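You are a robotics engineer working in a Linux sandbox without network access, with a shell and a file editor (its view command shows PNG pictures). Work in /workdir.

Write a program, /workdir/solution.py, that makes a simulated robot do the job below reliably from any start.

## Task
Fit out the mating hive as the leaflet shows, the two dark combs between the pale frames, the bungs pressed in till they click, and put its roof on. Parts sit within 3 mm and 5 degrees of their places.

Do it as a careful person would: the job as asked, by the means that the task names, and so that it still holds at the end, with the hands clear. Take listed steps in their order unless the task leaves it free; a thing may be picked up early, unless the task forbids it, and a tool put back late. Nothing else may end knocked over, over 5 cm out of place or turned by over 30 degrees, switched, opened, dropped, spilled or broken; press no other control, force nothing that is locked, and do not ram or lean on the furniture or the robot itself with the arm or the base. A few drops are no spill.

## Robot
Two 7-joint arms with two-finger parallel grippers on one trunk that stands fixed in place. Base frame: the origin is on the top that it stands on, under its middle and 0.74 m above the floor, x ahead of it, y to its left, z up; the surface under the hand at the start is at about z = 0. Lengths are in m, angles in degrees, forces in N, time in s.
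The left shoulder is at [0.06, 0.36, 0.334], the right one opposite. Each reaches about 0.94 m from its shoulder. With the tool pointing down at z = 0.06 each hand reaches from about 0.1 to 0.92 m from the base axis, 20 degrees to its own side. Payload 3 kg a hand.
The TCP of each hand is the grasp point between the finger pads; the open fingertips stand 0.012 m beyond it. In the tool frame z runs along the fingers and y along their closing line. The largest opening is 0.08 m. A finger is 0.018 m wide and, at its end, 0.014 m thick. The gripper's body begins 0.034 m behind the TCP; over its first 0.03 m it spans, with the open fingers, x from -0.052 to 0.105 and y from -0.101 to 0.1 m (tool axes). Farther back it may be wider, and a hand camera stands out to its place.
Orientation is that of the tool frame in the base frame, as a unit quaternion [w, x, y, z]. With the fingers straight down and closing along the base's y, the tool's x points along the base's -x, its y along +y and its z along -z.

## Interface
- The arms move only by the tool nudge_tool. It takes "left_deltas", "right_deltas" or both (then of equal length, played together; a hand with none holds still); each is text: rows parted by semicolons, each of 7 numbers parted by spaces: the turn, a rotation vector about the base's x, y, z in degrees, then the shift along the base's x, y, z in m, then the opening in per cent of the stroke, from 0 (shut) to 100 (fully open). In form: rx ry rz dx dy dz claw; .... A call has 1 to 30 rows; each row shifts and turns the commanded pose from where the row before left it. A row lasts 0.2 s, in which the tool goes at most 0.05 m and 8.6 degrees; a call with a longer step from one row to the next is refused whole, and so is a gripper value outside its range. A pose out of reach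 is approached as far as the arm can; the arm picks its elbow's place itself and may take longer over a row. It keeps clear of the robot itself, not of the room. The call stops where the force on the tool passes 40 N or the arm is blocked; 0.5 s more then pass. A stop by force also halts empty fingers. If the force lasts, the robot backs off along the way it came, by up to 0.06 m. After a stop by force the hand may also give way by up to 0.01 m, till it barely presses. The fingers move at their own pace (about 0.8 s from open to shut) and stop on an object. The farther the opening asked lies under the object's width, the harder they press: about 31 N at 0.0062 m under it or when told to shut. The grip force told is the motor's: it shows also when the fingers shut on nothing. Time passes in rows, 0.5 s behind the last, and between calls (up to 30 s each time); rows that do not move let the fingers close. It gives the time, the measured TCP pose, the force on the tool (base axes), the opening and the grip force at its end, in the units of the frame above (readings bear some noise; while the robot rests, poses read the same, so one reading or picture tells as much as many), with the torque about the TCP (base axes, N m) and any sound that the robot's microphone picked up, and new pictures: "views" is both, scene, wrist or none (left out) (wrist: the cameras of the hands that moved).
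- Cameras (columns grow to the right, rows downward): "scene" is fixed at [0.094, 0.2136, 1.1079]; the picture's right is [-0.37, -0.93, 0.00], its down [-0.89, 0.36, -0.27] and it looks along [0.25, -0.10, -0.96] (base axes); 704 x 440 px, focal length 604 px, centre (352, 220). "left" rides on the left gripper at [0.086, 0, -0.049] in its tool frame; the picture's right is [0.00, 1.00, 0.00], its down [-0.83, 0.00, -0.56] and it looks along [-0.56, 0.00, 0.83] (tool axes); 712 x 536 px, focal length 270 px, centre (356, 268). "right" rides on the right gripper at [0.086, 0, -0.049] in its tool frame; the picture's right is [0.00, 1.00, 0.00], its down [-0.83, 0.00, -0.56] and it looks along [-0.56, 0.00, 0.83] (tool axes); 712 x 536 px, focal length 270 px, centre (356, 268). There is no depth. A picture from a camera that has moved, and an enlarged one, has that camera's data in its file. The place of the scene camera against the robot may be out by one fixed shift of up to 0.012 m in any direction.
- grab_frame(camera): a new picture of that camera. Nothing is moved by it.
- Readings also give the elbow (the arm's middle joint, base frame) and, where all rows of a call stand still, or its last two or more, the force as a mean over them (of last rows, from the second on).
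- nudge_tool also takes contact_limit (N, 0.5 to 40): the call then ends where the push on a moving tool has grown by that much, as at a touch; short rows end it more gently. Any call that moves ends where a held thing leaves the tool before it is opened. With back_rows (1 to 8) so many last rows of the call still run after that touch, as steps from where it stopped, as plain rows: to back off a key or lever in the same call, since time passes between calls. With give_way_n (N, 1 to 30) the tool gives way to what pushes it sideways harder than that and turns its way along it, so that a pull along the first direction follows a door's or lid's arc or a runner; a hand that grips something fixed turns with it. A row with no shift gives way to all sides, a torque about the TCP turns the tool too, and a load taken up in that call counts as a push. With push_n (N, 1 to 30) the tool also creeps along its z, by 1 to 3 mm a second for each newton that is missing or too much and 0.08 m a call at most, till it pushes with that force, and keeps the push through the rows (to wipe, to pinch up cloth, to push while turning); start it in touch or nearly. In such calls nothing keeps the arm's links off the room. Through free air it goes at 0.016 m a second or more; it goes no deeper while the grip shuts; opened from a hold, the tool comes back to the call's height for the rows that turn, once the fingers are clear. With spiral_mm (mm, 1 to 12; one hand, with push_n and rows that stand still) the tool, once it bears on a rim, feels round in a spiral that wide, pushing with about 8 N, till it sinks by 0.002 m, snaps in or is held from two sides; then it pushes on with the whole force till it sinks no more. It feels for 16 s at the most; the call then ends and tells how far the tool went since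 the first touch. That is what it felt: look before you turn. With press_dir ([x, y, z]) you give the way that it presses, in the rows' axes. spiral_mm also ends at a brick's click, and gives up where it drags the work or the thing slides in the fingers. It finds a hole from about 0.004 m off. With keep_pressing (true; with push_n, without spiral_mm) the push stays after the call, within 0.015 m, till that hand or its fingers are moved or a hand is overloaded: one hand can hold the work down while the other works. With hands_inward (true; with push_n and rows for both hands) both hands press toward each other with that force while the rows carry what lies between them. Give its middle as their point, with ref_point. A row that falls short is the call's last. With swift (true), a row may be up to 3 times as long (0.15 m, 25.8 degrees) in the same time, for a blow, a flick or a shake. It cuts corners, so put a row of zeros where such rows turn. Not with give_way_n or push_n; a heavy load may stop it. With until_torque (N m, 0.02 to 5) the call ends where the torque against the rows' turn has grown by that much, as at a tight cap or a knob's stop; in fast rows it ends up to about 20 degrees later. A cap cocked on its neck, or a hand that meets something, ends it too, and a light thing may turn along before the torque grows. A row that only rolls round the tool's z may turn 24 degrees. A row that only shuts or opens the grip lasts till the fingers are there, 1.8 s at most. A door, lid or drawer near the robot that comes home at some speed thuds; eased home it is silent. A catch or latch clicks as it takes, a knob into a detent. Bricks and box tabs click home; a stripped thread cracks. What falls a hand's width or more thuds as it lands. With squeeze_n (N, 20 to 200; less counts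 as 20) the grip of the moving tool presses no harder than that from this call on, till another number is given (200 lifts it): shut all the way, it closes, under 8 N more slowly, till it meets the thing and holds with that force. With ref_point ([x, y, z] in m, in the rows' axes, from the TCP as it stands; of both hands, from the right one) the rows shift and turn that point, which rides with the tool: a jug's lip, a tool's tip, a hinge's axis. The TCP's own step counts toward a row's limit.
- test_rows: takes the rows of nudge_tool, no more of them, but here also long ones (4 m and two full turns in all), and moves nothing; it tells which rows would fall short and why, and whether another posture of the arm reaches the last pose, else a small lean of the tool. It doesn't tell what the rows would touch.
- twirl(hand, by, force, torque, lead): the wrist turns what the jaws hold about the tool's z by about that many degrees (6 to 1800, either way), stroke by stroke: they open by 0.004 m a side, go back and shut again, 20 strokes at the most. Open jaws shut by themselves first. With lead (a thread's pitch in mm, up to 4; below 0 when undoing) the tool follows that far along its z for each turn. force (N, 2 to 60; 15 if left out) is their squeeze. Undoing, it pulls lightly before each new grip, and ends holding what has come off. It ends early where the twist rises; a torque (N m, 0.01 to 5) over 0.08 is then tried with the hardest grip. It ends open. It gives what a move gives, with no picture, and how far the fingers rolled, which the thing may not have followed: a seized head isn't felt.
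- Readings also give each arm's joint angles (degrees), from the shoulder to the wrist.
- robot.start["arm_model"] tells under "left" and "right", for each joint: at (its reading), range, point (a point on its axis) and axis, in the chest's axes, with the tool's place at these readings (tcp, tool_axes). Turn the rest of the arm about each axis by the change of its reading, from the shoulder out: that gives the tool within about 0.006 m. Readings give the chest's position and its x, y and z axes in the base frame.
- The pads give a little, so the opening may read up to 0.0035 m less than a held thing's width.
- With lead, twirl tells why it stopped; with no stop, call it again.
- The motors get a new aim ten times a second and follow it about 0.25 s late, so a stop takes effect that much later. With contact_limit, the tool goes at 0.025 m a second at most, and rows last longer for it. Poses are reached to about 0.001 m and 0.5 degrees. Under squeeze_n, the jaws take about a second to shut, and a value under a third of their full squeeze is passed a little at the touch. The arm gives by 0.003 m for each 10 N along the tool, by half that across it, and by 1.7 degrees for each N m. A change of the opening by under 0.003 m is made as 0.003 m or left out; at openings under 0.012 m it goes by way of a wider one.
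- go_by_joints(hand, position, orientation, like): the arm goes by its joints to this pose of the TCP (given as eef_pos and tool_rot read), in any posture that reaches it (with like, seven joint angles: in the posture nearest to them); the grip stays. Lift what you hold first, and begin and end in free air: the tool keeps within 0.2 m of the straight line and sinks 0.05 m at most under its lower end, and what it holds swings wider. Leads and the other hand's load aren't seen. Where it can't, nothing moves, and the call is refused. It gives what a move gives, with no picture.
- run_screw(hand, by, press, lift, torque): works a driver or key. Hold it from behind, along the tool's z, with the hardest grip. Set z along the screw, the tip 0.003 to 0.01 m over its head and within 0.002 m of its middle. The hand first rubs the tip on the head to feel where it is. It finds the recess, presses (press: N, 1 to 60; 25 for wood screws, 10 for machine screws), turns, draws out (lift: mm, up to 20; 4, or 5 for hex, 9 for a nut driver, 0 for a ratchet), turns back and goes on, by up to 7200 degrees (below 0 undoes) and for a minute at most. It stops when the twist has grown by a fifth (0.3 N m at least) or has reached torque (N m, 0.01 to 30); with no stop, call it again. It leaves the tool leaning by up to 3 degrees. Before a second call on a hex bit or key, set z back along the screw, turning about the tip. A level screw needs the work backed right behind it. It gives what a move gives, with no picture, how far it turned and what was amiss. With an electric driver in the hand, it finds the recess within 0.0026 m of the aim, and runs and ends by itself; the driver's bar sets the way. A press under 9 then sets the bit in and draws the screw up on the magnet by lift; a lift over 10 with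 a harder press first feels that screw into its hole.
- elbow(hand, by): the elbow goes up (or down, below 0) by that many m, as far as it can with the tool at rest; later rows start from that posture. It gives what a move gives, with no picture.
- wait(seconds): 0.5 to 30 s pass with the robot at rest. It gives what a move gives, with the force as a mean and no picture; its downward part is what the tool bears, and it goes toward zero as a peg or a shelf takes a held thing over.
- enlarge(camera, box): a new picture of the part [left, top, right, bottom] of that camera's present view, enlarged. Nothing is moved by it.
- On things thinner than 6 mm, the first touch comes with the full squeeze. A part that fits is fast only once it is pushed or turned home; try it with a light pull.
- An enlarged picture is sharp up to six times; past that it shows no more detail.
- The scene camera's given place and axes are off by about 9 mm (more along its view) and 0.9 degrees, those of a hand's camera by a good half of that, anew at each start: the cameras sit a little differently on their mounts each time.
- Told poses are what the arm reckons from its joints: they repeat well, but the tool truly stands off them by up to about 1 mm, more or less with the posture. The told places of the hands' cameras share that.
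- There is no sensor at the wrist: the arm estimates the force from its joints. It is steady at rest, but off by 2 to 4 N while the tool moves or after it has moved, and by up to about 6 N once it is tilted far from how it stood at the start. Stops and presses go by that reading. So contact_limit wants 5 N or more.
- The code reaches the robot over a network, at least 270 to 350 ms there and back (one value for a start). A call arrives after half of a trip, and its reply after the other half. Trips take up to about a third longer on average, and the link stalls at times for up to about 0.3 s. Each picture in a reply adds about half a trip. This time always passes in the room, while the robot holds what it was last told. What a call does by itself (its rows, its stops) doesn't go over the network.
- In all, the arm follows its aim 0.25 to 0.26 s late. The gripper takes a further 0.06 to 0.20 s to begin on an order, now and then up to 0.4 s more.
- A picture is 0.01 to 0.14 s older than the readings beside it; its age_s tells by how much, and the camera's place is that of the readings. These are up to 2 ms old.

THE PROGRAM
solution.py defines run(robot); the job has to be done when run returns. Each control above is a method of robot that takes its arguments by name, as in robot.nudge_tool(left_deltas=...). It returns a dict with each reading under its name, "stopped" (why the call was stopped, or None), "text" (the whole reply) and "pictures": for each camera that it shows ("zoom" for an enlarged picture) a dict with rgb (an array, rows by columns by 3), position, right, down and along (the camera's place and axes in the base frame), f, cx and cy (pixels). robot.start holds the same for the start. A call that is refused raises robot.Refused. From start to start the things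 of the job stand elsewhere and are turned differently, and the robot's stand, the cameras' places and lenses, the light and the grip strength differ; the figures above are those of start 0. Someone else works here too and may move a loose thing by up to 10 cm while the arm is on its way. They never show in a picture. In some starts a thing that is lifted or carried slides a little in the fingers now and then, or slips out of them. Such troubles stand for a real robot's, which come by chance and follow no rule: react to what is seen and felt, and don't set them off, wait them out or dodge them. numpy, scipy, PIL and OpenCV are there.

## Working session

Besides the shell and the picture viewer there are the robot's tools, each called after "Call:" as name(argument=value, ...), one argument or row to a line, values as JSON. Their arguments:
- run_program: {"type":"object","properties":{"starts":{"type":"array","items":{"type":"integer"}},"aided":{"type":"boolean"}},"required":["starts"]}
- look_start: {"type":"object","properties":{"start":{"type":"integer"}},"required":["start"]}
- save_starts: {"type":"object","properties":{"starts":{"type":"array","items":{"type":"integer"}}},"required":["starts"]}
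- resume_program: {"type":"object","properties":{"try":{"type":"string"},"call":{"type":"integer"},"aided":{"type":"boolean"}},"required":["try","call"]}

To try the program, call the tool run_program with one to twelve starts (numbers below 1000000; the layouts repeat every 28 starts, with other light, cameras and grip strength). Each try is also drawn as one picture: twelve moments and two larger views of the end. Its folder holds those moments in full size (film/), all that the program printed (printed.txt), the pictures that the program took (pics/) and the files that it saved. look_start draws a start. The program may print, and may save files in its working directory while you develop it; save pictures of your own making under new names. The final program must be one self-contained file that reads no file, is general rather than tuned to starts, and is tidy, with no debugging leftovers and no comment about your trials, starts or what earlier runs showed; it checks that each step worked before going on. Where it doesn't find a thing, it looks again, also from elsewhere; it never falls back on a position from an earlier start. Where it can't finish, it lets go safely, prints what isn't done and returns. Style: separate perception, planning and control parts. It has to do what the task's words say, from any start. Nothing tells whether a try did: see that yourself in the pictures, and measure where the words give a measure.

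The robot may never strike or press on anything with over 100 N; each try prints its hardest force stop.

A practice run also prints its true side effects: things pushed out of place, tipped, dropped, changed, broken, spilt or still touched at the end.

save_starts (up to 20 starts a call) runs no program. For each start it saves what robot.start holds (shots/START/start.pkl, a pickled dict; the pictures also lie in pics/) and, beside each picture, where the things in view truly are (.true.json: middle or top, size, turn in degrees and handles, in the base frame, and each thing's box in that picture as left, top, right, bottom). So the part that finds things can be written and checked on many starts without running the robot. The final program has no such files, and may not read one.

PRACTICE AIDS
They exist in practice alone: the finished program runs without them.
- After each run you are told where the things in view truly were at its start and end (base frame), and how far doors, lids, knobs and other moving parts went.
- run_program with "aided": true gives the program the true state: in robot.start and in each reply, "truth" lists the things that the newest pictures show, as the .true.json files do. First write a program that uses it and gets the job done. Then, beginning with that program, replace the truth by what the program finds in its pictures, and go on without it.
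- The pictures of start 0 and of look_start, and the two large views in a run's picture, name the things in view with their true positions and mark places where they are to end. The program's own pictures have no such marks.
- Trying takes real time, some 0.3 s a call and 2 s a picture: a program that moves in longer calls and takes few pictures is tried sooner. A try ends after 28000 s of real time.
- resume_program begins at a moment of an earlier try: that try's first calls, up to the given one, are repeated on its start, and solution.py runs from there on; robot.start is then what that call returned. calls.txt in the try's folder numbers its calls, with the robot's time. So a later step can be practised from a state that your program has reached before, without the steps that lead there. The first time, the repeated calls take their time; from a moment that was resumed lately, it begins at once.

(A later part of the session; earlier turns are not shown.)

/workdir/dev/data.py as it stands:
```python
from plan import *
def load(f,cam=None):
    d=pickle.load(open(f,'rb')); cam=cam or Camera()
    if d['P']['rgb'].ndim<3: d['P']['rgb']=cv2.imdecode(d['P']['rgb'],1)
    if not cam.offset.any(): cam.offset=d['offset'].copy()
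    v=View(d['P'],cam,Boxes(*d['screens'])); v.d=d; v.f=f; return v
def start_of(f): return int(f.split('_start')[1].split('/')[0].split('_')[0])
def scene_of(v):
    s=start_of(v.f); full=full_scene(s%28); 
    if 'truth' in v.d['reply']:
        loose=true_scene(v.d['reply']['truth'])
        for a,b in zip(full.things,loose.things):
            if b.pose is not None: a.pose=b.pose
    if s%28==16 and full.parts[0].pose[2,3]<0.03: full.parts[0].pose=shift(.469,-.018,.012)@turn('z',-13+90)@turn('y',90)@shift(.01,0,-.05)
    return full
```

```bash
cd /workdir; cat src/h_job.py
```

```text
class Job:
    """Carries out the leaflet's steps and checks each of them."""

    # Where to aim (mm from the measured seat) after each time that a part has caught on an edge.
    OFFSETS = ((0, 0), (0, 0.8), (0, -0.8), (1, 0), (-1, 0), (0, 1.6), (0, -1.6), (2, 0), (-2, 0), (0, 0))
    TOLERANCE = 4.5 * MM  # a part that hasn't sunk into its seat stands off by more than this

    def __init__(self, robot):
        self.link, self.scene = Link(robot), Scene()
        self.hands = [Hand(self.link, name) for name in HANDS]
        self.planner, self.watch = Planner(self.scene, self.hands), Watch(self.scene)
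        self.attempts = []  # hands and contacts of the strokes begun in the present move

    # ----- getting about

    def travel(self, hand, posture, tool=None):
        if tool is not None or np.abs(hand.joints - posture).max() > 5:
            *vias, last = self.planner.route(hand, posture)
            for via in vias:
                hand.go(via)
            hand.go(last, tool)

    def make_way(self, hand, rest=None):
        """Send the other arm to its rest."""
        other = self.planner.other(hand)
        rest = self.planner.rest(other) if rest is None else rest
        try:
            self.travel(other, rest)
        except Trouble:
            self.travel(hand, self.planner.rest(hand))
            self.travel(other, rest)

    def approach(self, hand, stroke):
        self.attempts.append((hand, stroke.contact))
        self.make_way(hand, stroke.rest)
        self.travel(hand, stroke.path[-1], stroke.entry)
        hand.stroke = stroke

    def withdraw(self, hand, legs=None):
        """Leave the present stroke, or its first legs, the way the tool came; gently at first."""
        stroke, hand.stroke, gentle = hand.stroke, None, 0.03
        try:
            for start, end in list(zip(stroke.way, stroke.way[1:]))[:legs] if stroke else ():
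                direction = unit((end - start)[:3, 3])
                length = direction @ (end - hand.aim)[:3, 3]
                for stretch, step in ((min(length, gentle), 0.008), (length - gentle, 0.03)):
                    if stretch > MM:
                        hand.move(shift(*stretch * direction) @ hand.aim, step)
                gentle = 0.0 if length > MM else gentle
        except Slip:
            hand.stroke = stroke
            raise

    # ----- looking

    def look(self, hand):
        return hand.look(self.planner.other(hand))

    def look_at(self, hand, target, yaws=range(0, 360, 45), pitches=(0,), distances=(0.45,)):
        """A list with a picture of a point, empty if the arm can't get there."""
        try:
            self.travel(hand, *self.planner.viewpoint(hand, target, yaws, pitches, distances))
        except Trouble:
            return []
        return [self.look(hand)]

    def survey(self):
        """Find the hive, align both cameras on it, and find all other things."""
        views = []
        for x, y in ((0.34, 0.33), (0.45, 0.2), (0.4, 0.45)):
            for hand in self.hands:
                views += self.look_at(hand, (x, y * hand.side, 0), (0,), distances=(0.58,))
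            self.watch.first_sight_of_hive(views[-2:])
            if self.scene.hive.pose is not None:
                break
        else:
            raise Trouble("the hive is nowhere to be seen")
        for hand in self.hands:
            self.make_way(hand)
            middle = apply(self.scene.hive.pose, [0, 0, 0.08])
            toward = heading(middle - hand.arm.shoulder)
            for swing, pitches in ((-70, (15, 25, 5)), (0, (30, 40, 20)), (70, (20, 10, 30))):
                yaws = toward + swing * hand.side + np.array([0, -20, 20])
                views += self.look_at(hand, middle, yaws, pitches, (0.34, 0.42, 0.5))
            views += self.look_at(hand, middle + [0.22, 0.15 * hand.side, -0.08])
            own = [view for view in views if view.camera is hand.camera]
            self.scene.hive.pose = calibrate(hand.camera, own, self.scene.hive.pose)
        for thing in self.missing():
            self.watch.find(thing, views)

    def missing(self):
        return [thing for thing in self.scene.things
                if thing.pose is None and thing not in [hand.load for hand in self.hands]]

    def onlookers(self, point):
        """The hands, first the one that is better placed to look at a point."""
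        return sorted(self.hands, key=lambda hand: abs(np.linalg.norm(hand.arm.shoulder - point) - 0.5) + bool(hand.load))

    def look_round(self, point):
        """Pictures of a place on the table from above and from the sides."""
        target, views = np.r_[point[:2], 0.05], []
        for hand in self.onlookers(target):
            if len(views) < 3:
                self.make_way(hand)
                views += self.look_at(hand, target, pitches=(0, 10), distances=(0.42, 0.5))
                for yaw in heading(target - hand.arm.shoulder) + np.array([0, -110, 110]):
                    views += self.look_at(hand, target, yaw + np.array([0, -25, 25]), (22, 32), (0.33, 0.4))
        return views

    def look_for_missing(self):
        """Look where things went missing, and then at the table from more places, until every thing is found."""
        views = []
        for thing in self.missing():
            if thing.lost_at is not None:
                views = self.look_round(thing.lost_at)
                if views:
                    self.watch.find(thing, views, thing.lost_at)
                    self.watch.notice_changes(views, [thing])
        for x, y in ((0.15, 0.2), (0.15, -0.2), (-0.05, 0.35), (-0.05, -0.35), (0.2, 0.45), (0.2, -0.45), (0.25, 0)):
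            if not self.missing():
                return
            target = shift(x, y)[:3, 3] + self.scene.centre
            hand = self.onlookers(target)[0]
            self.make_way(hand)
            views += self.look_at(hand, target, pitches=(0, 15), distances=(0.45, 0.55))
            for thing in self.missing() if views else ():
                self.watch.find(thing, views)

    def close_in(self, hand, thing, stroke):
        """Bring the tool near to its place on a thing, watching for changes. Returns the way that is left."""
        planned, back = thing.pose, shift_between(*stroke.way[:2])
        for near in (False, True):
            if near:
                hand.move(back @ thing.pose @ inverse(planned) @ stroke.contact)
            view = self.look(hand)
            seen = self.watch.follow(thing, view)
            others = [] if near else self.watch.notice_changes([view], [thing])
            if others or not seen or not close(planned, thing.pose, 0.008, 6):
                raise Trouble(f"the {(others or [thing])[0].name} is not where it was")
        contact = thing.pose @ inverse(planned) @ stroke.contact
        return blend(back @ contact, contact, 0.25), contact

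    def measure_load(self, hand, view):
        pose = self.watch.free_pose(hand.load.shape, [hand.load_pose], view, hand.tool, Watch.HELD)
        if pose is None:
            raise Trouble(f"the {hand.load.name} can't be made out in the {hand.name} hand")
        hand.grasp = replace(hand.grasp, tool=inverse(pose) @ hand.tool)

    # ----- moving things

    def take(self, thing, plan):
        hand = plan.hand
        hand.set_opening(plan.grasp.opening)
        self.approach(hand, plan.pick)
        near, contact = self.close_in(hand, thing, plan.pick)
        if hand.feel([hand.trimmed(near), hand.trimmed(contact)]):
            if gap(hand.tool, contact)[0] > 3 * MM:
                raise Trouble(f"the {hand.name} hand met something on the way to the {thing.name}")
            hand.move(raised(hand.tool, 0.5 * MM))
        hand.grip(thing, replace(plan.grasp, tool=inverse(thing.pose) @ hand.tool))
        hand.stroke = self.planner.way_off(hand)
        self.withdraw(hand)

    def hand_over(self, plan):
        giver, taker, meeting = plan.hand, plan.fitter, plan.meeting
        thing = giver.load
        taker.set_opening(meeting.grasp.opening)
        self.make_way(giver)
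        self.travel(giver, meeting.arrive.rest, meeting.leave.contact)
        self.measure_load(giver, self.look(giver))
        self.travel(taker, meeting.arrive.path[-1], meeting.arrive.entry)
        taker.stroke, pose = meeting.arrive, giver.load_pose
        for standoff in (0.06, 0.03):
            taker.move(pose @ meeting.grasp.tool @ shift(z=-standoff))
            pose = self.watch.offered_pose(thing, pose, self.look(taker))
            if pose is None:
                raise Trouble(f"the {taker.name} hand can't make out the {thing.name}")
            if gap(pose, giver.load_pose)[1] > 90:
                giver.origin = None if giver.origin is None else giver.origin @ inverse(giver.load_pose) @ pose
                giver.grasp = replace(giver.grasp, tool=inverse(pose) @ giver.tool)
                raise Trouble(f"the {thing.name} is the other way round")
        contact = taker.trimmed(pose @ meeting.grasp.tool)
        if taker.feel([contact @ shift(z=-0.025), contact]):
            raise Trouble(f"the {taker.name} hand met something on the way to the {thing.name}")
        taker.grip(thing, replace(meeting.grasp, tool=inverse(pose) @ taker.tool))
        giver.stroke, taker.stroke = meeting.leave, None
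        giver.let_go()
        self.withdraw(giver)

    def set_down(self, plan):
        """Lower the held thing until it stands, and let it go."""
        hand, thing = plan.hand, plan.hand.load
        self.approach(hand, plan.place)
        with suppress(Trouble):
            self.measure_load(hand, self.look(hand))
        goal = plan.target @ hand.grasp.tool
        hand.move(shift_between(*plan.place.way) @ goal)
        hand.feel([raised(goal, 0.006)], step=0.01) or hand.feel([raised(goal, -3 * MM)], step=MM)
        self.scene.set_pose(thing, hand.load_pose)
        hand.let_go()
        self.withdraw(hand)
        self.watch.follow(thing, self.look(hand))

    def come_down(self, thing, plan, opening):
        """Bring the fingertips to just over their place on or beside a thing."""
        plan.hand.set_opening(max(opening, 0.06))
        self.approach(plan.hand, plan.stroke)
        _, contact = self.close_in(plan.hand, thing, plan.stroke)
        plan.hand.set_opening(opening)
        if plan.hand.feel([plan.hand.trimmed(raised(contact, 6 * MM))]):
            raise Trouble(f"the {plan.hand.name} hand met something on the way to the {thing.name}")

    def go_up(self, hand, things):
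        """Take the fingertips off and see where the things have got to."""
        hand.move(raised(hand.aim, 0.02), step=0.008)
        hand.move(raised(hand.aim, 0.05))
        self.withdraw(hand)
        hand.set_opening(Hand.STROKE)
        view = self.look(hand)
        for thing in things:
            self.watch.follow(thing, view)

    def tip_up(self, thing, plan):
        """Find the table's height beside a flat plate, push the plate to the wall, and raise its far edge."""
        hand, berth = plan.hand, plan.berth
        self.come_down(thing, plan, 0.0)
        if not hand.feel([raised(hand.aim, -0.012)], 5.0, 0.7 * MM) or hand.tool[2, 3] > fingertip_reach(0) + 3 * MM:
            raise Trouble(f"the {hand.name} hand didn't get down beside the {thing.name}")
        hand.move(raised(hand.aim, 1.2 * MM))
        hand.feel([shift(*-0.018 * berth.foot[:3, 0]) @ hand.aim], 5.0, MM)
        arc = berth.arc(shift(*-hand.aim[:3, 3]) @ hand.aim, squeeze=2 * MM)
        offset = shift_between(arc[0], hand.aim)
        hand.play([offset @ pose for pose in arc])
        self.scene.set_pose(thing, offset @ berth.hinge(90) @ inverse(berth.edge) @ thing.pose)
        self.go_up(hand, [berth.wall])
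        thing.lose()

    def slide(self, thing, plan):
        """Land the fingertips softly on a thing and draw it along; in stages if it leans and so may sink."""
        hand = plan.hand
        self.come_down(thing, plan, plan.opening)
        way = [hand.aim] + [motion @ hand.aim for motion in plan.motions]
        way, start = [pose for a, b in zip(way, way[1:]) for pose in line(a, b, 0.004, 2.0)], hand.aim
        stage = 4 if self.scene.leans(thing) else len(way)
        for first in range(0, len(way), stage):
            depth = 0.012 if stage == len(way) else 0.04
            if not hand.rub(way[first:first + stage], depth, (3.5 if thing.shape is ROOF else 2.5) * MM):
                self.planner.failures += self.attempts[-1:]
                break
        moved = hand.aim @ inverse(start)
        self.scene.set_pose(thing, raised(moved, -moved[2, 3]) @ thing.pose)
        self.go_up(hand, [thing])

    # ----- fitting

    def seat_in_view(self, part, seat, view, screens):
        """Where a view shows a seat that was planned for; a bung's is in the crown board."""
        base = self.scene.crown if part.shape is BUNG else self.scene.hive
        pose = self.watch.steady_pose(base, view, screens)
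        if pose is None:
            self.watch.notice_changes([view])
            raise Trouble(f"the {base.name} isn't seen where it was")
        hive = pose @ inverse(base.seat) if part.shape is BUNG else pose
        return min(self.scene.seats(part, hive), key=lambda option: gap(option, seat)[1])

    def preview_seat(self, part, plan):
        """Measure a seat with the empty hand, for a part that will hide it."""
        plan.fitter.set_opening(Hand.STROKE)
        self.approach(plan.fitter, plan.place)
        plan.fitter.stroke = None
        return self.seat_in_view(part, plan.target, self.look(plan.fitter), Boxes.of([]))

    def line_up(self, hand, seat, measured):
        """The aim that puts the held part on its seat, from a new picture."""
        part, view = hand.load, self.look(hand)
        self.measure_load(hand, view)
        if measured is None:
            measured = self.seat_in_view(part, seat, view, part.shape.bulk.at(hand.load_pose))
        return hand.trimmed(measured @ hand.grasp.tool)

    def insert(self, hand, stroke, seat, measured):
        """Lower the held part onto its seat, lining it up before each narrow place and after each snag.

        Returns how far over its seat it has stopped.
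        """
        part, stops = hand.load, [stop * MM for stop in hand.load.stops]
        self.approach(hand, stroke)
        goal = self.line_up(hand, seat, measured)
        for waypoint in stroke.way[:1:-1]:
            hand.move(shift_between(stroke.way[1], waypoint) @ raised(goal, stops[0]))
        hand.move(raised(hand.aim, stops[0] - (hand.aim - goal)[2, 3]), step=0.015)
        height, snags, offset = stops[0], list(self.OFFSETS), np.eye(4)
        while snags:
            goal, drop = offset @ self.line_up(hand, seat, measured), release_height(part, hand.grasp)
            onward = max([stop for stop in stops if stop < height] + [drop or -2 * MM])
            first = max(height - 0.022, onward)
            try:
                touched = (hand.feel([raised(goal, height), raised(goal, first)], 8.0, 0.002)
                           or first > onward and hand.feel([raised(goal, onward)], 8.0))
            except OutOfReach:
                if (hand.tool - goal)[2, 3] > drop + 0.015:
                    raise
                return (hand.tool - goal)[2, 3]
            left = (hand.tool - goal)[2, 3]
            if left < drop + part.slack * MM and (touched or onward not in stops):
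                return left
            height = onward
            if touched or onward not in stops:
                height = min(stop for stop in stops + [max(left + 0.006, stops[0])] if stop > left)
                offset = shift(*seat[:3, :2] @ snags.pop(0) * MM)
            hand.move(raised(hand.aim, height - (hand.aim - goal)[2, 3]), step=0.008)
        raise Trouble(f"the {part.name} doesn't go in")

    def press_home(self, hand, height, clicks):
        """Feel round for the hole if the bung stands on its rim, and push it down, harder each time, until it clicks."""
        if height > 3.5 * MM:
            hand.spiral(5 * MM, 12.0)
        for force in (24.0, 36.0):
            if self.link.clicks == clicks:
                hand.feel([raised(hand.tool, -(5 + 0.35 * force) * MM)], force, 1.5 * MM)
        if self.link.clicks == clicks:
            raise Trouble(f"the {hand.load.name} doesn't click")
        hand.load.clicked = True

    def shake_down(self, hand, seat):
        """Nudge a frame to and fro between the opened fingers, in case it has landed beside its notches."""
        ways = [shift(*seat[:3, 1] * across * MM) @ hand.aim for across in (-1.5, 1.5, -2.3, 2.3, 0)]
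        hand.play([pose for pose in ways for _ in range(2)])

    def sits_right(self, hand, part, seat, measured):
        """Measure a part that has been let go, and compare that with its seat."""
        view = self.look(hand)
        seat = self.seat_in_view(part, seat, view, Boxes.of([])) if part.shape is not ROOF else measured
        pose = self.watch.free_pose(part.shape, [part.pose, seat], view, upright_frame(part.shape, part.pose),
                                    [(1.5, 1.5, 1.5, 1, 1, 1), *Watch.LOOSE], [part])
        if pose is None:
            return None
        part.pose = pose
        return self.sits_at(part, seat)

    def sits_at(self, part, seat):
        middle = shift(*part.shape.middle)
        return close(part.pose @ middle, seat @ middle, self.TOLERANCE, 5 if part.shape is not BUNG else 180)

    def has_landed_right(self, part):
        """Whether a part is in its seat already, or in its twin's, which then becomes its own."""
        for twin in self.scene.twins(part) if part.pose is not None and (part.clicked or part.shape is not BUNG) else ():
            if any(self.sits_at(part, seat) for seat in self.scene.seats(twin)):
                part.seat, twin.seat = twin.seat, part.seat
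                return True
        return False

    def fit(self, part, plan):
        measured = self.preview_seat(part, plan) if part.shape in (CROWN, ROOF) else None
        if plan.pick:
            self.take(part, plan)
        if plan.meeting:
            self.hand_over(plan)
        hand, clicks = plan.fitter, self.link.clicks
        height = self.insert(hand, plan.place, plan.target, measured)
        if part.shape is BUNG:
            self.press_home(hand, height, clicks)
        drop = release_height(part, hand.grasp)
        part.pose = raised(hand.load_pose, -drop)
        hand.let_go(2.5 * MM)
        if drop:
            self.shake_down(hand, plan.target)
        self.withdraw(hand, legs=2)
        hand.set_opening(Hand.STROKE)
        verdict = self.sits_right(hand, part, plan.target, measured)
        if not verdict:
            self.travel(hand, *self.planner.viewpoint(hand, part.middle, range(0, 360, 45), (0, 15), (0.28, 0.35)))
            verdict = self.sits_right(hand, part, plan.target, measured)
        if not verdict:
            self.scene.set_pose(part, None if verdict is None else part.pose)
            raise Trouble(f"the {part.name} doesn't sit right")
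        self.scene.count_fitted(part)

    # ----- the job

    def put_back(self, hand):
        self.set_down(self.planner.putting_back(hand))

    def advance(self, part, keep_hold):
        """Make the next move toward fitting a part."""
        for hand in self.hands:
            hand.check_load()
            self.withdraw(hand)
        for hand in self.hands:
            if hand.load and (hand.load is not part or part.shape in (CROWN, ROOF) or not keep_hold):
                self.put_back(hand)
        self.look_for_missing()
        if part in self.missing():
            raise DeadEnd(f"the {part.name} isn't found")
        if self.has_landed_right(part):
            return self.scene.count_fitted(part)
        thing, plan = self.planner.next_move(part)
        if isinstance(plan, Slide):
            self.slide(thing, plan)
        elif isinstance(plan, Tipping):
            self.tip_up(thing, plan)
        elif plan.final:
            self.fit(part, plan)
        else:
            self.take(thing, plan)
            self.set_down(plan)

    def do_step(self, part):
        """Fit one part, planning anew after each trouble and looking for the part anew after a dead end."""
        tries_in_hand, dead_ends, self.planner.failures = 0, 0, []
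        for _ in range(14):
            if part in self.scene.fitted or dead_ends == 3:
                break
            tries_in_hand = tries_in_hand + 1 if any(hand.load for hand in self.hands) else 0
            self.attempts = []
            try:
                self.advance(part, keep_hold=tries_in_hand <= 3)
            except DeadEnd as trouble:
                print(f"{part.name}: {trouble}")
                part.lose()
                tries_in_hand, dead_ends = 3, dead_ends + 1
            except Trouble as trouble:
                print(f"{part.name}: {trouble}")
                self.planner.failures += self.attempts[-1:] * (4 if isinstance(trouble, OutOfReach) else 1)
        if part not in self.scene.fitted:
            raise Trouble(f"the {part.name} could not be fitted")

    def stand_clear(self):
        """Empty both hands and take them to their rests."""
        for action, hand in itertools.product((self.withdraw, self.put_back, self.make_way), self.hands):
            try:
                if action != self.put_back or hand.load:
                    action(hand)
            except Trouble as trouble:
                print(f"{hand.name} hand: {trouble}")

    def run(self):
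        try:
            self.survey()
            for part in self.scene.parts:
                self.do_step(part)
        except Trouble as trouble:
            print(f"Stopped: {trouble}.")
        if self.scene.centre is not None:
            self.stand_clear()
        undone = [part.name for part in self.scene.parts if part not in self.scene.fitted]
        print(f"Not done: {', '.join(undone)}." if undone else "The hive is fitted out.")


def run(robot):
    Job(robot).run()
```

```bash
cd /workdir; ls dev; cat dev/hook.py; cat runs/033_start213/printed.txt | tail -20; grep -n "crown" runs/033_start213/log.txt | head -20
```

```text
a.jpg
a.png
b.jpg
build.sh
c2left.npy
cal.py
cal1.py
cal2.py
case.py
col.pkl
col.py
data.py
det.py
det2.py
draw.py
dv.py
ed.py
ev.sh
fake.py
fall.py
falls.pkl
falls.py
fcases.py
flat.py
fs.py
ftest.py
gset.py
gtest.py
hook.py
inject.py
lg.sh
lib0.py
m0.jpg
m1.jpg
m2.jpg
m2.py
m3.py
meas.py
mem.py
mk.sh
mont.py
notch.py
ov.py
ovs.py
plan.py
pm.py
py
resume.sh
room.py
selfc.py
sol.py
st.py
sum.sh
sv.py
t1.py
t2.py
tab.py
top.py
vf.py
why.py


# ---- development hook
import pickle as _pickle, time as _time
from PIL import Image as _Image
np.set_printoptions(precision=2, suppress=True, linewidth=200)
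_LOG = open("log.txt", "w")
_COUNT = [0]
def LOG(*a):
    print(*a, file=_LOG, flush=True)
def _show(T):
    return f"{(T[:3,3]*1000).round(1)} {Rotation.from_matrix(T[:3,:3]).as_euler('xyz',degrees=True).round(2)}"
def _true_pose(t):
    n,c,yaw=t['name'],np.array(t['centre']),t['yaw']
    if n=='mating hive': return shift(c[0],c[1],0)@turn('z',yaw+90)@shift(.0175,0,0)
    if n=='entrance gate': return shift(*c)@turn('z',yaw+90)@turn('y',-t['tilt'])@shift(0.01,0,-.05)
    if n=='leaflet': return shift(c[0],c[1],0)@turn('z',yaw+90)@shift(-.0965,0,0)@turn('y',33)
    return shift(c[0],c[1],t['foot_top_z'][0])@turn('z',yaw+90)
_NAMES={'mating hive':['hive'],'frame rack':['rack'],'leaflet':['leaflet'],'entrance gate':['gate'],'queen excluder':['excluder'],'syrup feeder':['feeder'],'comb frame':['first comb','second comb'],'foundation frame':['first pale frame','second pale frame'],'crown board':['crown board'],'cork bung':['first bung','second bung'],'hive roof':['roof']}
def _use_truth(sc,tr):
    by={t.name:t for t in sc.things}; used={}
    for t in sorted(tr,key=lambda t:t['centre'][1]):
        k=used.get(t['name'],0); used[t['name']]=k+1
        if k<len(_NAMES[t['name']]): by[_NAMES[t['name']][k]].pose=_true_pose(t)
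_call = Link.call
def _logged(self, control, **k):
    _COUNT[0] += 1
    try:
        r = _call(self, control, **k)
    except Trouble as e:
        LOG(f"#{_COUNT[0]} REFUSED", e); raise
    h = k.get("hand") or k.get("camera") or ("left" if "left_deltas" in k else "right")
    if control in ("grab_frame", "enlarge"):
        LOG(f"#{_COUNT[0]} t={r['t']} {control} {h}")
    else:
        n = k.get(h + "_deltas", "").count(";") + 1
        extra = {a: b for a, b in k.items() if a not in ("hand", "position", "orientation", "like", "views", "left_deltas", "right_deltas")}
        snd = [l for l in r["text"].split("\n") if any(w in l.lower() for w in ("heard", "click", "thud", "reach", "short", "spiral", "left the", "sank", "felt"))]
        if k.get("like") is not None and np.abs(np.array(r[h+'_joint angles']) - k['like']).max() > 4: snd.append(f"LIKE {np.array(k['like']).round()} GOT {np.array(r[h+'_joint angles']).round()}")
        LOG(f"#{_COUNT[0]} t={r['t']} {control[:5]} {h[0]} n={n} {extra or ''} p={np.array(r[h+'_eef_pos'])*1000} F={np.array(r[h+'_force'])} M={np.array(r[h+'_torque'])} w={r[h+'_grip_width']*1000:.1f} {(r['stopped'] or '').replace('the force on the tool changed by as much as was asked','TOUCH').split('; the commanded')[0]} {[l for l in snd if l != r['stopped']] or ''}")
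    return r
Link.call = _logged
_View_init = View.__init__
def _saving(self, picture, camera, screens):
    _View_init(self, picture, camera, screens)
    self.tag = _COUNT[0]
    r = {k: v for k, v in _LINK[0].reply.items() if k not in ("pictures",)}
    picture = {**picture, "rgb": cv2.imencode(".jpg", picture["rgb"], [cv2.IMWRITE_JPEG_QUALITY, 97, cv2.IMWRITE_JPEG_SAMPLING_FACTOR, cv2.IMWRITE_JPEG_SAMPLING_FACTOR_444])[1]}
    _pickle.dump(dict(P=picture, reply=r, offset=camera.offset.copy(), screens=(screens.centres, screens.axes, screens.halves),
                      poses={t.name: t.pose for t in _SCENE[0].things}), open(f"v{_COUNT[0]:03d}.pkl", "wb"))
View.__init__ = _saving
_LINK, _SCENE = [None], [None]
_Link_init, _Scene_init = Link.__init__, Scene.__init__
def _li(self, robot): _Link_init(self, robot); _LINK[0] = self
def _si(self): _Scene_init(self); _SCENE[0] = self
Link.__init__, Scene.__init__ = _li, _si
import functools as _ft, builtins as _bi
def print(*a, **k):
    if "file" not in k: LOG("PRINT", *a)
    _bi.print(*a, **k)
def _rel(A, B):
    d = inverse(A) @ B
    return f"d={(d[:3,3]*1000).round(2)} r={Rotation.from_matrix(d[:3,:3]).as_rotvec(degrees=True).round(2)}"
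_SHAPES = {id(v): k for k, v in list(globals().items()) if isinstance(v, Shape)}
_fit_edges, _QUIET = fit_edges, [0]
def fit_edges(shape, pose, views, screens, frame, sigma, search=True):
    f = _fit_edges(shape, pose, views, screens, frame, sigma, search)
    if not _QUIET[0]:
        LOG(f"    fit {_SHAPES[id(shape)]} s={sigma[0]} sup={f.support:.2f} n={f.count} {_rel(pose, f.pose)} -> {_show(f.pose)}")
        _pickle.dump((_SHAPES[id(shape)], pose, f.pose, frame, sigma, (screens.centres, screens.axes, screens.halves), views[-1].camera.offset), open(f"v{views[-1].tag:03d}.fits", "ab"))
    return f
def _quiet(owner, name, after=None):
    f = getattr(owner, name) if owner else globals()[name]
    def g(*a, **k):
        _QUIET[0] += 1; t0 = _time.process_time()
        try: r = f(*a, **k)
        finally: _QUIET[0] -= 1
        if after: after(r, _time.process_time() - t0, *a)
        return r
    setattr(owner, name, g) if owner else globals().__setitem__(name, g)
_quiet(None, "calibrate", lambda r, t, cam, *a: LOG("  calib", _show(r), cam.offset * 1000))
_quiet(Search, "best", lambda r, t, s, *a: LOG(f"  best {_SHAPES[id(s.shape)]} sup={r.support:.2f} col={r.colour:.2f} n={r.count} {_show(r.pose)} {t:.1f}s"))
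_quiet(FreeSearch, "best", lambda r, t, s, *a: LOG(f"  free {_SHAPES[id(s.shape)]} " + (f"sup={r.support:.2f} col={r.colour:.2f} n={r.count} {_show(r.pose)} mid {apply(r.pose, s.shape.middle)*1000}" if r else "none") + f" {t:.1f}s"))
_quiet(Watch, "notice_changes", lambda r, t, *a: r and LOG("  changes", [x.name for x in r]))
def _plan_log(r, t, *a):
    thing, p = r
    if isinstance(p, Slide): LOG(f"PLAN slide {thing.name} {p.hand.name} cost {p.cost:.1f} {_rel(thing.pose, p.motions[-1] @ thing.pose)} {t:.1f}s")
    elif isinstance(p, Tipping): LOG(f"PLAN tip {thing.name} {p.hand.name} at {p.berth.wall.name} depth {p.berth.depth:.3f} cost {p.cost:.1f} {t:.1f}s")
    else: LOG(f"PLAN {'fit' if p.final else 'relay'} {thing.name} {p.hand.name} cost {p.cost:.1f} tilt {np.degrees(np.arcsin(p.place.contact[2,0])):.0f} {'' if p.pick else 'FROM HAND'} {p.grasp.hold.point} w{p.grasp.hold.width} {'MEET' if p.meeting else ''} {t:.1f}s")
_quiet(Planner, "next_move", _plan_log)
_next_move = Planner.next_move
def _kept_move(self, part):
    sc = self.scene
    _pickle.dump(dict(poses={t.name: t.pose for t in sc.things}, centre=sc.centre, fitted=[t.name for t in sc.fitted], call=_COUNT[0], part=part.name, seats={t.name: t.seat for t in sc.parts},
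                      reply={k: v for k, v in _LINK[0].reply.items() if k != 'pictures'}, held=[(h.load.name, h.load.holds.index(h.grasp.hold), h.grasp.tool) if h.load else None for h in self.hands],
                      hands=[(h.camera.offset, h.camera.table_colour, h.mount, h.aim, h.opening) for h in self.hands]), open(f"state_{_COUNT[0]:04d}.pkl", "wb"))
    if part.pose is not None and not part.shape.is_at_rest(part.pose): LOG(f"LIES {part.name} #{_COUNT[0]} mid {(part.middle*1000).round()} up {part.pose[2,:3].round(2)}")
    return _next_move(self, part)
Planner.next_move = _kept_move
def _announce(name):
    f = getattr(Job, name)
    def g(*a, **k):
        LOG("STEP", name); return f(*a, **k)
    setattr(Job, name, g)
for _n in ("take", "hand_over", "insert", "press_home", "press_with_fingertips", "sits_right", "put_back", "stand_clear", "slide", "set_down", "preview_seat", "look_round", "tip_up"):
    if hasattr(Job, _n): _announce(_n)
_do_step = Job.do_step
def _saved_step(self, part):
    if part in self.scene.fitted: return
    _pickle.dump(dict(poses={t.name: t.pose for t in self.scene.things}, centre=self.scene.centre, fitted=[t.name for t in self.scene.fitted], call=_COUNT[0], reply={k: v for k, v in self.link.reply.items() if k != 'pictures'},
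                      hands=[(h.camera.offset, h.camera.table_colour, h.mount, h.aim, h.opening) for h in self.hands]), open(f"state{len(self.scene.fitted):02d}.pkl", "wb"))
    LOG(f"==== {part.name} (after call {_COUNT[0]})")
    return _do_step(self, part)
Job.do_step = _saved_step
crown board: the crown board can't be made out in the left hand
crown board: the crown board can't be made out in the left hand
The hive is fitted out.
366:==== crown board (after call 235)
367:PLAN fit crown board left cost 1.0 tilt -0  (0, 0, 16) w14  0.5s
392:PRINT crown board: the crown board can't be made out in the left hand
408:PLAN fit crown board left cost 2.5 tilt 0  (0, 0, 16) w14  0.6s
433:PRINT crown board: the crown board can't be made out in the left hand
450:PLAN fit crown board left cost 3.2 tilt -0  (0, 0, 16) w14  0.5s
```

```bash
cd /workdir; cat dev/case.py dev/fake.py dev/ov.py
```

```text
# case.py RUN/START:call ... -> plan from a saved state
from fake import *
import glob
def case(a):
    r,n=a.split(':'); d=glob.glob(f'/workdir/runs/{r.split("/")[0]}_start{r.split("/")[1]}')[0]
    st=pickle.load(open(f'{d}/state_{int(n):04d}.pkl','rb')); sc=Scene(); by={t.name:t for t in sc.things}
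    for k,p in st['poses'].items(): by[k].pose=p
    for k,p in st['seats'].items():
        if k in by: by[k].seat=p
    sc.centre,sc.fitted=st['centre'],[by[k] for k in st['fitted']]
    j=make_job(sc)
    for h,held in zip(j.hands,st['held']):
        h.q=np.array(st['reply'][h.name+'_joint angles']); h.aim=h.tool
        if held:
            h.load=by[held[0]]; h.grasp=Grasp(h.load.holds[min(held[1],len(h.load.holds)-1)],held[2],0); h.w=h.grasp.hold.width*MM
    return j,by[st['part']]
def show(T): return f"{(T[:3,3]*1000).round()} up {T[2,:3].round(2)}"
def tell(thing,p):
    if isinstance(p,Slide): return f"slide {thing.name} {p.hand.name} cost {p.cost:.1f} by {((apply(p.motions[-1],thing.middle)-thing.middle)*1000).round()} turn {rotation_between(np.eye(4),p.motions[-1])[2]:.0f}"
    if not isinstance(p,Transfer): return f"{type(p).__name__} {thing.name} {p.hand.name} cost {p.cost:.1f}"
    return f"{'fit' if p.final else 'relay'} {thing.name} {p.hand.name} cost {p.cost:.1f} {p.grasp.hold.point} w{p.grasp.hold.width} {'MEET' if p.meeting else ''} {'' if p.final else show(p.target)}"
def one_case(a):
    j,part=case(a); t0=time.time()
    try: r=tell(*j.planner.next_move(part))
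    except Trouble as e: r='NOWAY'
    return f"{a} {part.name}: {r} {time.time()-t0:.0f}s"
if __name__=='__main__':
    from multiprocessing import Pool
    for r in Pool(2).imap(one_case,sys.argv[1:]): print(r,flush=True)
# kinematic dry run of the whole job on the truth: finds route / planning troubles
from plan import *
import sol, io, contextlib
class FakeLink:
    def __init__(s): s.reply=dict(START); s.clicks=0
class KinHand(Hand):
    def __init__(s,link,name,rng):
        s.q=np.array(START[name+'_joint angles']); s.w=.08; s.rng=rng; s.link=link; s.name=name
        s.arm=Arm(START['arm_model'][name],np.array(START['chest position'])); s.moves=0
        s.side=np.sign(s.arm.shoulder[1]); s.camera=Camera(); s.mount=inverse(toolpose(START,name))@camera_pose(START['pictures'][name])
        s.aim,s.opening=s.tool,.08; s.load=s.grasp=s.origin=s.stroke=None
    tool=property(lambda s:s.arm.tool(s.q)); joints=property(lambda s:s.q); width=property(lambda s:s.w); holds_on=property(lambda s:True)
    def go(s,posture,tool=None):
        s.q=posture if tool is None else s.arm.follow(posture[None],[tool]*3)[0,-1]; s.aim=s.tool; s.moves+=1
    def play(s,poses,**o):
        s.q=s.arm.follow(s.q[None],poses)[0,-1]; s.aim=poses[-1]; s.w=s.opening
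        if (s.q<s.arm.limits[:,0]-1).any() or (s.q>s.arm.limits[:,1]+1).any(): print('LIMIT',s.name,s.q.round())
        if o.get('contact_limit')==5.0: s.q=s.arm.follow(s.q[None],[raised(s.aim,.006)])[0,-1]; s.aim=s.tool; return 'touch'
        if o.get('contact_limit')==24.0: s.link.clicks+=1
        if o.get('contact_limit')==6.0 and s.load:
            low=s.load.shape.boxes.at(s.load_pose).corners()[:,2].min()
            if low<-.002: s.q=s.arm.follow(s.q[None],[raised(s.aim,.003)])[0,-1]; s.aim=s.tool; return 'touch'
    def grip(s,thing,grasp): Hand.grip(s,thing,grasp); s.w=grasp.hold.width*MM
    def look(s,other): return None
class FakeWatch:
    def follow(s,*a): return True
    def notice_changes(s,*a): return []
    def steady_pose(s,thing,*a): return thing.pose
    def free_pose(s,shape,guesses,*a): return guesses[0]
    def offered_pose(s,shape,guess,view): return guess
    def find(s,*a): return False
def make_job(sc,seed=0):
    rng=np.random.default_rng(seed); j=Job.__new__(Job); j.link=FakeLink(); j.scene=sc; j.attempts=[]
    j.hands=[KinHand(j.link,h,rng) for h in HANDS]; j.planner=Planner(sc,j.hands); j.watch=FakeWatch(); j.survey=lambda:None
    for h in j.hands: h.go(j.planner.rest(h))
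    return j
def one(a):
    s,seed=a; rng=np.random.default_rng(seed); sc=full_scene(s); sc.centre=sc.centre*[1,1,0]
    if s==16: sc.gate.pose=shift(.469,-.018,.012)@turn('z',-13+90)@turn('y',90)@shift(.01,0,-.05)
    if sc.leaflet.pose is None: sc.leaflet.pose=shift(*sc.centre)@shift(.313,0,0)@turn("y",33)
    for t in sc.things: t.pose=shift(*rng.normal(0,.0007,2))@t.pose@turn('z',rng.normal(0,.2))
    j=make_job(sc,seed); out=io.StringIO(); t0=time.time(); j.sits_right=lambda *a:True
    with contextlib.redirect_stdout(out): j.run()
    return f"{s} {time.time()-t0:.0f}s go={sum(h.moves for h in j.hands)} "+out.getvalue().replace('The hive is fitted out.','OK').replace('\n',' | ')[:600]
if __name__=='__main__':
    from multiprocessing import Pool
    seed=int(sys.argv[1])
    for r in Pool(2).imap(one,[(s,seed) for s in list(map(int,sys.argv[2:])) or range(28)]): print(r,flush=True)
# usage: ov.py RUN n1 n2 ... -> /tmp/m.jpg with the last fit(s) of each view drawn
from data import *
import sol
def fits_of(f):
    out=[]
    if os.path.exists(f):
        with open(f,'rb') as h:
            while True:
                try: out.append(pickle.load(h))
                except EOFError: break
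    return out
if __name__=='__main__':
    run=sys.argv[1]; ims=[]
    for n in sys.argv[2:]:
        f=f'/workdir/runs/{run}/v{int(n):03d}'; v=load(f+'.pkl'); last={x[0]:x for x in fits_of(f+'.fits')}
        im=overlay(v,[(getattr(sol,k),x[2]) for k,x in last.items()],sc=1.0); cv2.putText(im,n,(5,20),0,.7,(0,255,255),2); ims.append(im)
    grid(ims,2 if len(ims)<5 else 3,'/tmp/m.jpg',w=1400 if len(ims)>1 else None)
```

```bash
cd /workdir; sed -n 366,470p runs/033_start213/log.txt | cut -c1-230
```

```text
==== crown board (after call 235)
PLAN fit crown board left cost 1.0 tilt -0  (0, 0, 16) w14  0.5s
STEP preview_seat
#236 t=478.8 nudge l n=1  p=[326.6 190.1 271.2] F=[ 2.2 -0.3 -2. ] M=[ 0.08  0.05 -0.15] w=79.7  
#237 t=481.5 go_by l n=1  p=[325.3 100.2 269.4] F=[ 1.8  1.4 -0.8] M=[-0.08  0.08 -0.05] w=79.7  
#238 t=481.5 grab_frame left
    fit HIVE s=1.5 sup=0.93 n=349 d=[ 0.32 -2.55  0.45] r=[ 0.04 -0.02 -0.09] -> [325.8  98.1   0.3] [ 0.04 -0.02 -0.03]
STEP take
#239 t=483.6 nudge l n=1  p=[325.4 100.4 269.4] F=[ 1.7  1.4 -0.7] M=[-0.09  0.08 -0.04] w=38.1  
#240 t=486.4 go_by l n=1  p=[ 179.  -173.5  269.9] F=[ 0.7  0.4 -0.8] M=[ 0.05 -0.03 -0.05] w=38.1  ['LIKE [ 76.   4.   2. 123.  -0.  53. -16.] GOT [ 68.   4.   9. 124.  -1.  53. -15.]']
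#241 t=486.4 grab_frame left
    fit CROWN s=3 sup=0.99 n=232 d=[0.34 0.54 0.86] r=[0.01 0.06 0.07] -> [ 178.  -174.9    2.1] [ -0.04  -0.   176.64]
#242 t=490.5 nudge l n=7  p=[ 177.9 -175.1   68.7] F=[ 1.9 -1.2 -0.7] M=[ 0.19  0.05 -0.02] w=38.1  
#243 t=490.5 grab_frame left
    fit CROWN s=3 sup=0.93 n=193 d=[-0.03  0.24  0.42] r=[ 0.06  0.05 -0.06] -> [ 178.  -175.1    2.6] [  0.02   0.05 176.58]
#244 t=494.5 nudge l n=12 {'contact_limit': 6.0} p=[ 177.6 -175.2   23.2] F=[ 1.2 -0.5  1.6] M=[ 0.06 -0.03  0.24] w=38.1  
#245 t=496.0 nudge l n=1  p=[ 177.5 -175.    23.2] F=[ 0.8 -0.5  0.9] M=[ 0.26 -0.19  0.23] w=13.8  
#246 t=497.7 nudge l n=4  p=[ 178.3 -174.8   52.5] F=[ 2.7  1.6 -4.8] M=[ 0.16  0.02 -0.07] w=13.8  
#247 t=498.8 nudge l n=1  p=[ 178.8 -174.8   67. ] F=[ 4.3 -0.6 -6.4] M=[ 0.38 -0.05  0.04] w=13.8  
#248 t=501.1 nudge l n=7  p=[ 177.9 -174.3  270.5] F=[ 1.9 -0.2 -3. ] M=[ 0.05  0.15 -0.08] w=13.8  
STEP insert
#249 t=503.2 go_by l n=1  p=[324.9 100.9 270.2] F=[ 1.6 -1.4 -2.3] M=[ 0.26 -0.05 -0.09] w=13.8  
#250 t=503.2 grab_frame left
    fit CROWN s=2 sup=0.18 n=154 d=[-0.03 -1.66 -0.64] r=[-1.37  0.1   0.04] -> [325.4 102.6 248.9] [ -1.28   0.23 179.94]
    fit CROWN s=8 sup=0.15 n=180 d=[-0.37 18.9  -8.48] r=[10.11  0.25 -0.47] -> [325.7  82.1 241.1] [ 10.21   0.42 179.46]
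    fit CROWN s=14 sup=0.15 n=147 d=[-0.62 21.47  5.53] r=[22.43  0.2  -0.09] -> [325.9  79.5 255.1] [ 22.52   0.34 179.85]
PRINT crown board: the crown board can't be made out in the left hand
STEP put_back
STEP set_down
#251 t=506.7 go_by l n=1  p=[ 177.6 -174.9  270.3] F=[ 2.6  1.6 -1.2] M=[-0.08  0.07  0.07] w=13.8  ['LIKE [ 76.   4.   2. 123.   0.  53. -16.] GOT [ 68.   4.   9. 123.  -1.  53. -15.]']
#252 t=506.7 grab_frame left
    fit CROWN s=2 sup=0.16 n=163 d=[0.11 0.44 0.37] r=[1.78 0.09 0.05] -> [ 177.9 -175.3  250. ] [  1.81   0.14 176.63]
    fit CROWN s=8 sup=0.08 n=147 d=[-0.06 21.75  2.95] r=[20.44  0.07  0.11] -> [ 176.8 -196.5  252.6] [ 20.46   0.1  176.7 ]
    fit CROWN s=14 sup=0.10 n=156 d=[  0.4    9.34 -17.64] r=[43.15 -0.06 -0.66] -> [ 177.1 -184.1  232. ] [ 43.17   0.23 175.96]
#253 t=508.5 nudge l n=1  p=[ 177.6 -174.9  270.3] F=[ 2.6  1.6 -1.1] M=[-0.09  0.08  0.06] w=13.8  
#254 t=518.9 nudge l n=25 {'contact_limit': 6.0} p=[ 178.1 -174.6   30.6] F=[0.1 0.4 2.7] M=[-0.24 -0.08  0.15] w=13.8  
#255 t=521.9 nudge l n=9 {'contact_limit': 6.0} p=[ 177.9 -174.7   23.6] F=[1.3 1.5 2.3] M=[ 0.   -0.12  0.12] w=13.8 stopped in row 9 (left hand): TOUCH 
#256 t=524.1 nudge l n=1  p=[ 177.4 -175.6   23.7] F=[1.3 1.5 0.4] M=[ 0.    0.1  -0.02] w=37.8  
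#257 t=525.8 nudge l n=4  p=[ 177.7 -174.8   53.7] F=[ 2.7 -0.3 -2.1] M=[ 0.1   0.23 -0.16] w=37.8  
#258 t=528.3 nudge l n=8  p=[ 178.2 -175.2  271.1] F=[ 1.1  0.2 -1.5] M=[ 0.04  0.03 -0.17] w=37.8  
#259 t=528.3 grab_frame left
    fit CROWN s=3 sup=0.99 n=232 d=[ 0.22  0.23 -0.14] r=[-0.1   0.01  0.14] -> [ 178.1 -175.     2.8] [  0.32   0.15 176.8 ]
PLAN fit crown board left cost 2.5 tilt 0  (0, 0, 16) w14  0.6s
STEP preview_seat
#260 t=531.1 nudge l n=1  p=[ 178.2 -175.4  270.5] F=[ 1.   0.3 -1.7] M=[ 0.03  0.02 -0.16] w=80.0  
#261 t=533.2 go_by l n=1  p=[325.4 100.7 269.9] F=[ 1.4 -0.6  0. ] M=[ 0.07 -0.08  0.02] w=80.0  
#262 t=533.2 grab_frame left
    fit HIVE s=1.5 sup=0.95 n=342 d=[ 0.23 -2.46  0.2 ] r=[ 0.06 -0.02 -0.1 ] -> [325.7  98.2   0. ] [ 0.06 -0.02 -0.04]
STEP take
#263 t=535.9 nudge l n=1  p=[325.4 100.3 269.9] F=[ 1.7 -0.2  0. ] M=[ 0.03 -0.08  0.02] w=37.8  
#264 t=538.6 go_by l n=1  p=[ 178.6 -174.2  270.7] F=[ 1.9  1.1 -1. ] M=[ 0.06 -0.03  0.  ] w=37.8  ['LIKE [ 77.   4.   1. 123.  -0.  53. -15.] GOT [ 71.   4.   7. 123.  -1.  53. -15.]']
#265 t=538.6 grab_frame left
    fit CROWN s=3 sup=1.00 n=232 d=[-0.09  0.17 -0.26] r=[-0.11 -0.02  0.01] -> [ 178.2 -175.2    2.6] [  0.21   0.13 176.81]
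#266 t=542.8 nudge l n=7  p=[ 178.  -175.1   68.7] F=[ 1.1  0.  -1. ] M=[ 0.04  0.08 -0.01] w=37.8  
#267 t=542.8 grab_frame left
    fit CROWN s=3 sup=0.91 n=194 d=[ 0.47 -0.02 -0.23] r=[-0.15 -0.05 -0.01] -> [ 177.7 -175.1    2.3] [  0.06   0.09 176.81]
#268 t=546.8 nudge l n=12 {'contact_limit': 6.0} p=[ 177.8 -175.2   22.6] F=[1.3 0.5 0.4] M=[-0.04  0.04  0.11] w=37.8  
#269 t=548.2 nudge l n=1  p=[ 177.8 -175.3   22.4] F=[1.2 1.  0.6] M=[-0.17  0.11  0.06] w=13.8  
#270 t=549.9 nudge l n=4  p=[ 177.3 -174.7   51.2] F=[ 1.5 -0.1 -4.9] M=[ 0.26 -0.13 -0.26] w=13.8  
#271 t=551.0 nudge l n=1  p=[ 178.7 -175.    68. ] F=[ 3.4 -0.4 -5.7] M=[ 0.23 -0.35  0.13] w=13.8  
#272 t=553.2 nudge l n=7  p=[ 177.7 -174.7  270.5] F=[ 0.8  0.6 -2.3] M=[-0.03 -0.01 -0.04] w=13.8  
STEP insert
#273 t=555.3 go_by l n=1  p=[325.8 100.6 270.4] F=[ 1.3 -1.2 -1.5] M=[ 0.12 -0.09 -0.06] w=13.8  
#274 t=555.3 grab_frame left
    fit CROWN s=2 sup=0.16 n=155 d=[-0.07 -1.71 -1.23] r=[-1.52  0.04 -0.1 ] -> [325.8 102.3 248.9] [  -1.38    0.22 -179.73]
    fit CROWN s=8 sup=0.16 n=127 d=[0.14 8.76 8.63] r=[16.69 -0.22  0.29] -> [325.6  91.9 258.8] [  16.83   -0.08 -179.37]
    fit CROWN s=14 sup=0.15 n=152 d=[-0.13  9.32  5.61] r=[27.72 -0.72 -1.22] -> [325.9  91.3 255.8] [ 27.87  -0.22 179.03]
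PRINT crown board: the crown board can't be made out in the left hand
STEP put_back
STEP set_down
#275 t=558.8 go_by l n=1  p=[ 179.2 -174.7  270.2] F=[ 0.8  0.2 -1.5] M=[ 0.08 -0.11  0.07] w=13.8  ['LIKE [ 77.   4.   1. 123.  -0.  53. -16.] GOT [ 70.   4.   7. 123.  -1.  53. -15.]']
#276 t=558.8 grab_frame left
    fit CROWN s=2 sup=0.12 n=167 d=[-0.08  2.06  0.92] r=[ 5.11 -0.03 -0.07] -> [ 179.1 -176.7  250.9] [  5.17   0.22 176.81]
    fit CROWN s=8 sup=0.11 n=154 d=[-0.05 11.72  6.71] r=[20.66 -0.08 -0.01] -> [ 178.6 -186.3  256.6] [ 20.72   0.17 176.86]
    fit CROWN s=14 sup=0.16 n=121 d=[-0.32 12.32  9.97] r=[7.06 1.01 0.19] -> [ 178.8 -186.9  259.9] [  7.12   1.24 177.14]
#277 t=561.4 nudge l n=1  p=[ 178.3 -175.3  270. ] F=[ 1.7  0.7 -1.8] M=[0.1  0.02 0.12] w=13.8  
#278 t=570.3 nudge l n=25 {'contact_limit': 6.0} p=[ 177.8 -175.3   82.1] F=[ 1.4  1.3 -2.1] M=[-0.03  0.09 -0.01] w=13.8 stopped in row 21 (left hand): TOUCH 
#279 t=571.9 nudge l n=1  p=[ 178.1 -175.4   82.3] F=[ 1.7  0.7 -0.6] M=[ 0.04  0.12 -0.01] w=37.8  
#280 t=573.5 nudge l n=4  p=[ 177.4 -175.   112.3] F=[ 1.3 -0.1 -1.7] M=[ 0.09  0.11 -0.21] w=37.8  
#281 t=575.6 nudge l n=6  p=[ 177.3 -175.2  270.1] F=[1.9 0.1 0.3] M=[ 0.01  0.16 -0.2 ] w=37.8  
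#282 t=575.6 grab_frame left
    fit CROWN s=3 sup=0.20 n=238 d=[ 1.24  0.94 -1.15] r=[-0.39  0.13  0.2 ] -> [ 176.5 -176.2   60.7] [ -0.16   0.39 177.  ]
    fit CROWN s=3 sup=0.31 n=113 d=[11.02 -0.09  2.32] r=[ 0.14  0.74 -0.63] -> [ 165.5 -175.7   64.3] [179.97  -0.35 177.63]
  best CROWN sup=0.98 col=0.69 n=212 [ 179.4 -152.5    1.3] [ 0.   -0.04 -2.46] 0.2s
PLAN fit crown board left cost 3.2 tilt -0  (0, 0, 16) w14  0.5s
STEP preview_seat
#283 t=579.0 nudge l n=1  p=[ 177.6 -175.3  269.9] F=[2.1 0.2 0.4] M=[-0.02  0.18 -0.2 ] w=79.7  
#284 t=582.7 go_by l n=1  p=[325.2 101.  269.5] F=[ 1.2 -1.4  0.8] M=[ 0.38 -0.13  0.01] w=79.7  
#285 t=582.7 grab_frame left
    fit HIVE s=1.5 sup=0.92 n=348 d=[ 0.3  -2.13  0.05] r=[ 0.    0.   -0.09] -> [325.8  98.5  -0.1] [ 0.    0.   -0.02]
STEP take
#286 t=585.1 nudge l n=1  p=[325.2 100.7 269.7] F=[ 1.1 -1.4  0.7] M=[ 0.38 -0.13  0.02] w=37.8  
#287 t=588.8 go_by l n=1  p=[ 178.8 -152.7  269.7] F=[2.  0.8 0.9] M=[0.1  0.24 0.06] w=37.8  ['LIKE [ 63.   0.  14. 128.  -0.  52. -15.] GOT [ 58.   1.  19. 128.  -0.  52. -16.]']
#288 t=588.8 grab_frame left
    fit CROWN s=3 sup=0.99 n=237 d=[-0.1   0.19  0.91] r=[-0.04 -0.06  0.02] -> [ 179.3 -152.3    2.2] [-0.04 -0.1  -2.44]
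#289 t=592.6 nudge l n=7  p=[ 179.1 -153.1   68.2] F=[1.5 0.3 0. ] M=[-0.03  0.12 -0.03] w=37.8  
#290 t=592.6 grab_frame left
    fit CROWN s=3 sup=0.93 n=195 d=[-0.11 -0.35 -0.09] r=[ 0.03  0.03 -0.  ] -> [ 179.1 -152.6    2.1] [-0.   -0.07 -2.44]
#291 t=596.6 nudge l n=12 {'contact_limit': 6.0} p=[ 179.2 -151.7   22.7] F=[ 2.6 -0.4  0.5] M=[0.11 0.05 0.05] w=37.8  
#292 t=598.0 nudge l n=1  p=[ 179.1 -151.6   22.8] F=[ 2.5 -0.7  0.4] M=[0.22 0.13 0.09] w=13.8  
#293 t=599.8 nudge l n=4  p=[ 179.5 -151.3   52.3] F=[ 2.8  0.9 -4.9] M=[ 0.18  0.07 -0.37] w=13.8  
#294 t=600.9 nudge l n=1  p=[ 179.8 -152.3   67.4] F=[ 2.7  0.5 -2.9] M=[ 0.04  0.13 -0.17] w=13.8  
#295 t=603.1 nudge l n=7  p=[ 179.6 -151.4  270.9] F=[ 1.1  0.  -4. ] M=[ 0.15 -0.05 -0.22] w=13.8  
STEP insert
#296 t=606.9 go_by l n=1  p=[325.7 101.4 270. ] F=[ 1.8  0.2 -2. ] M=[-0.07 -0.06 -0.02] w=13.8  
```

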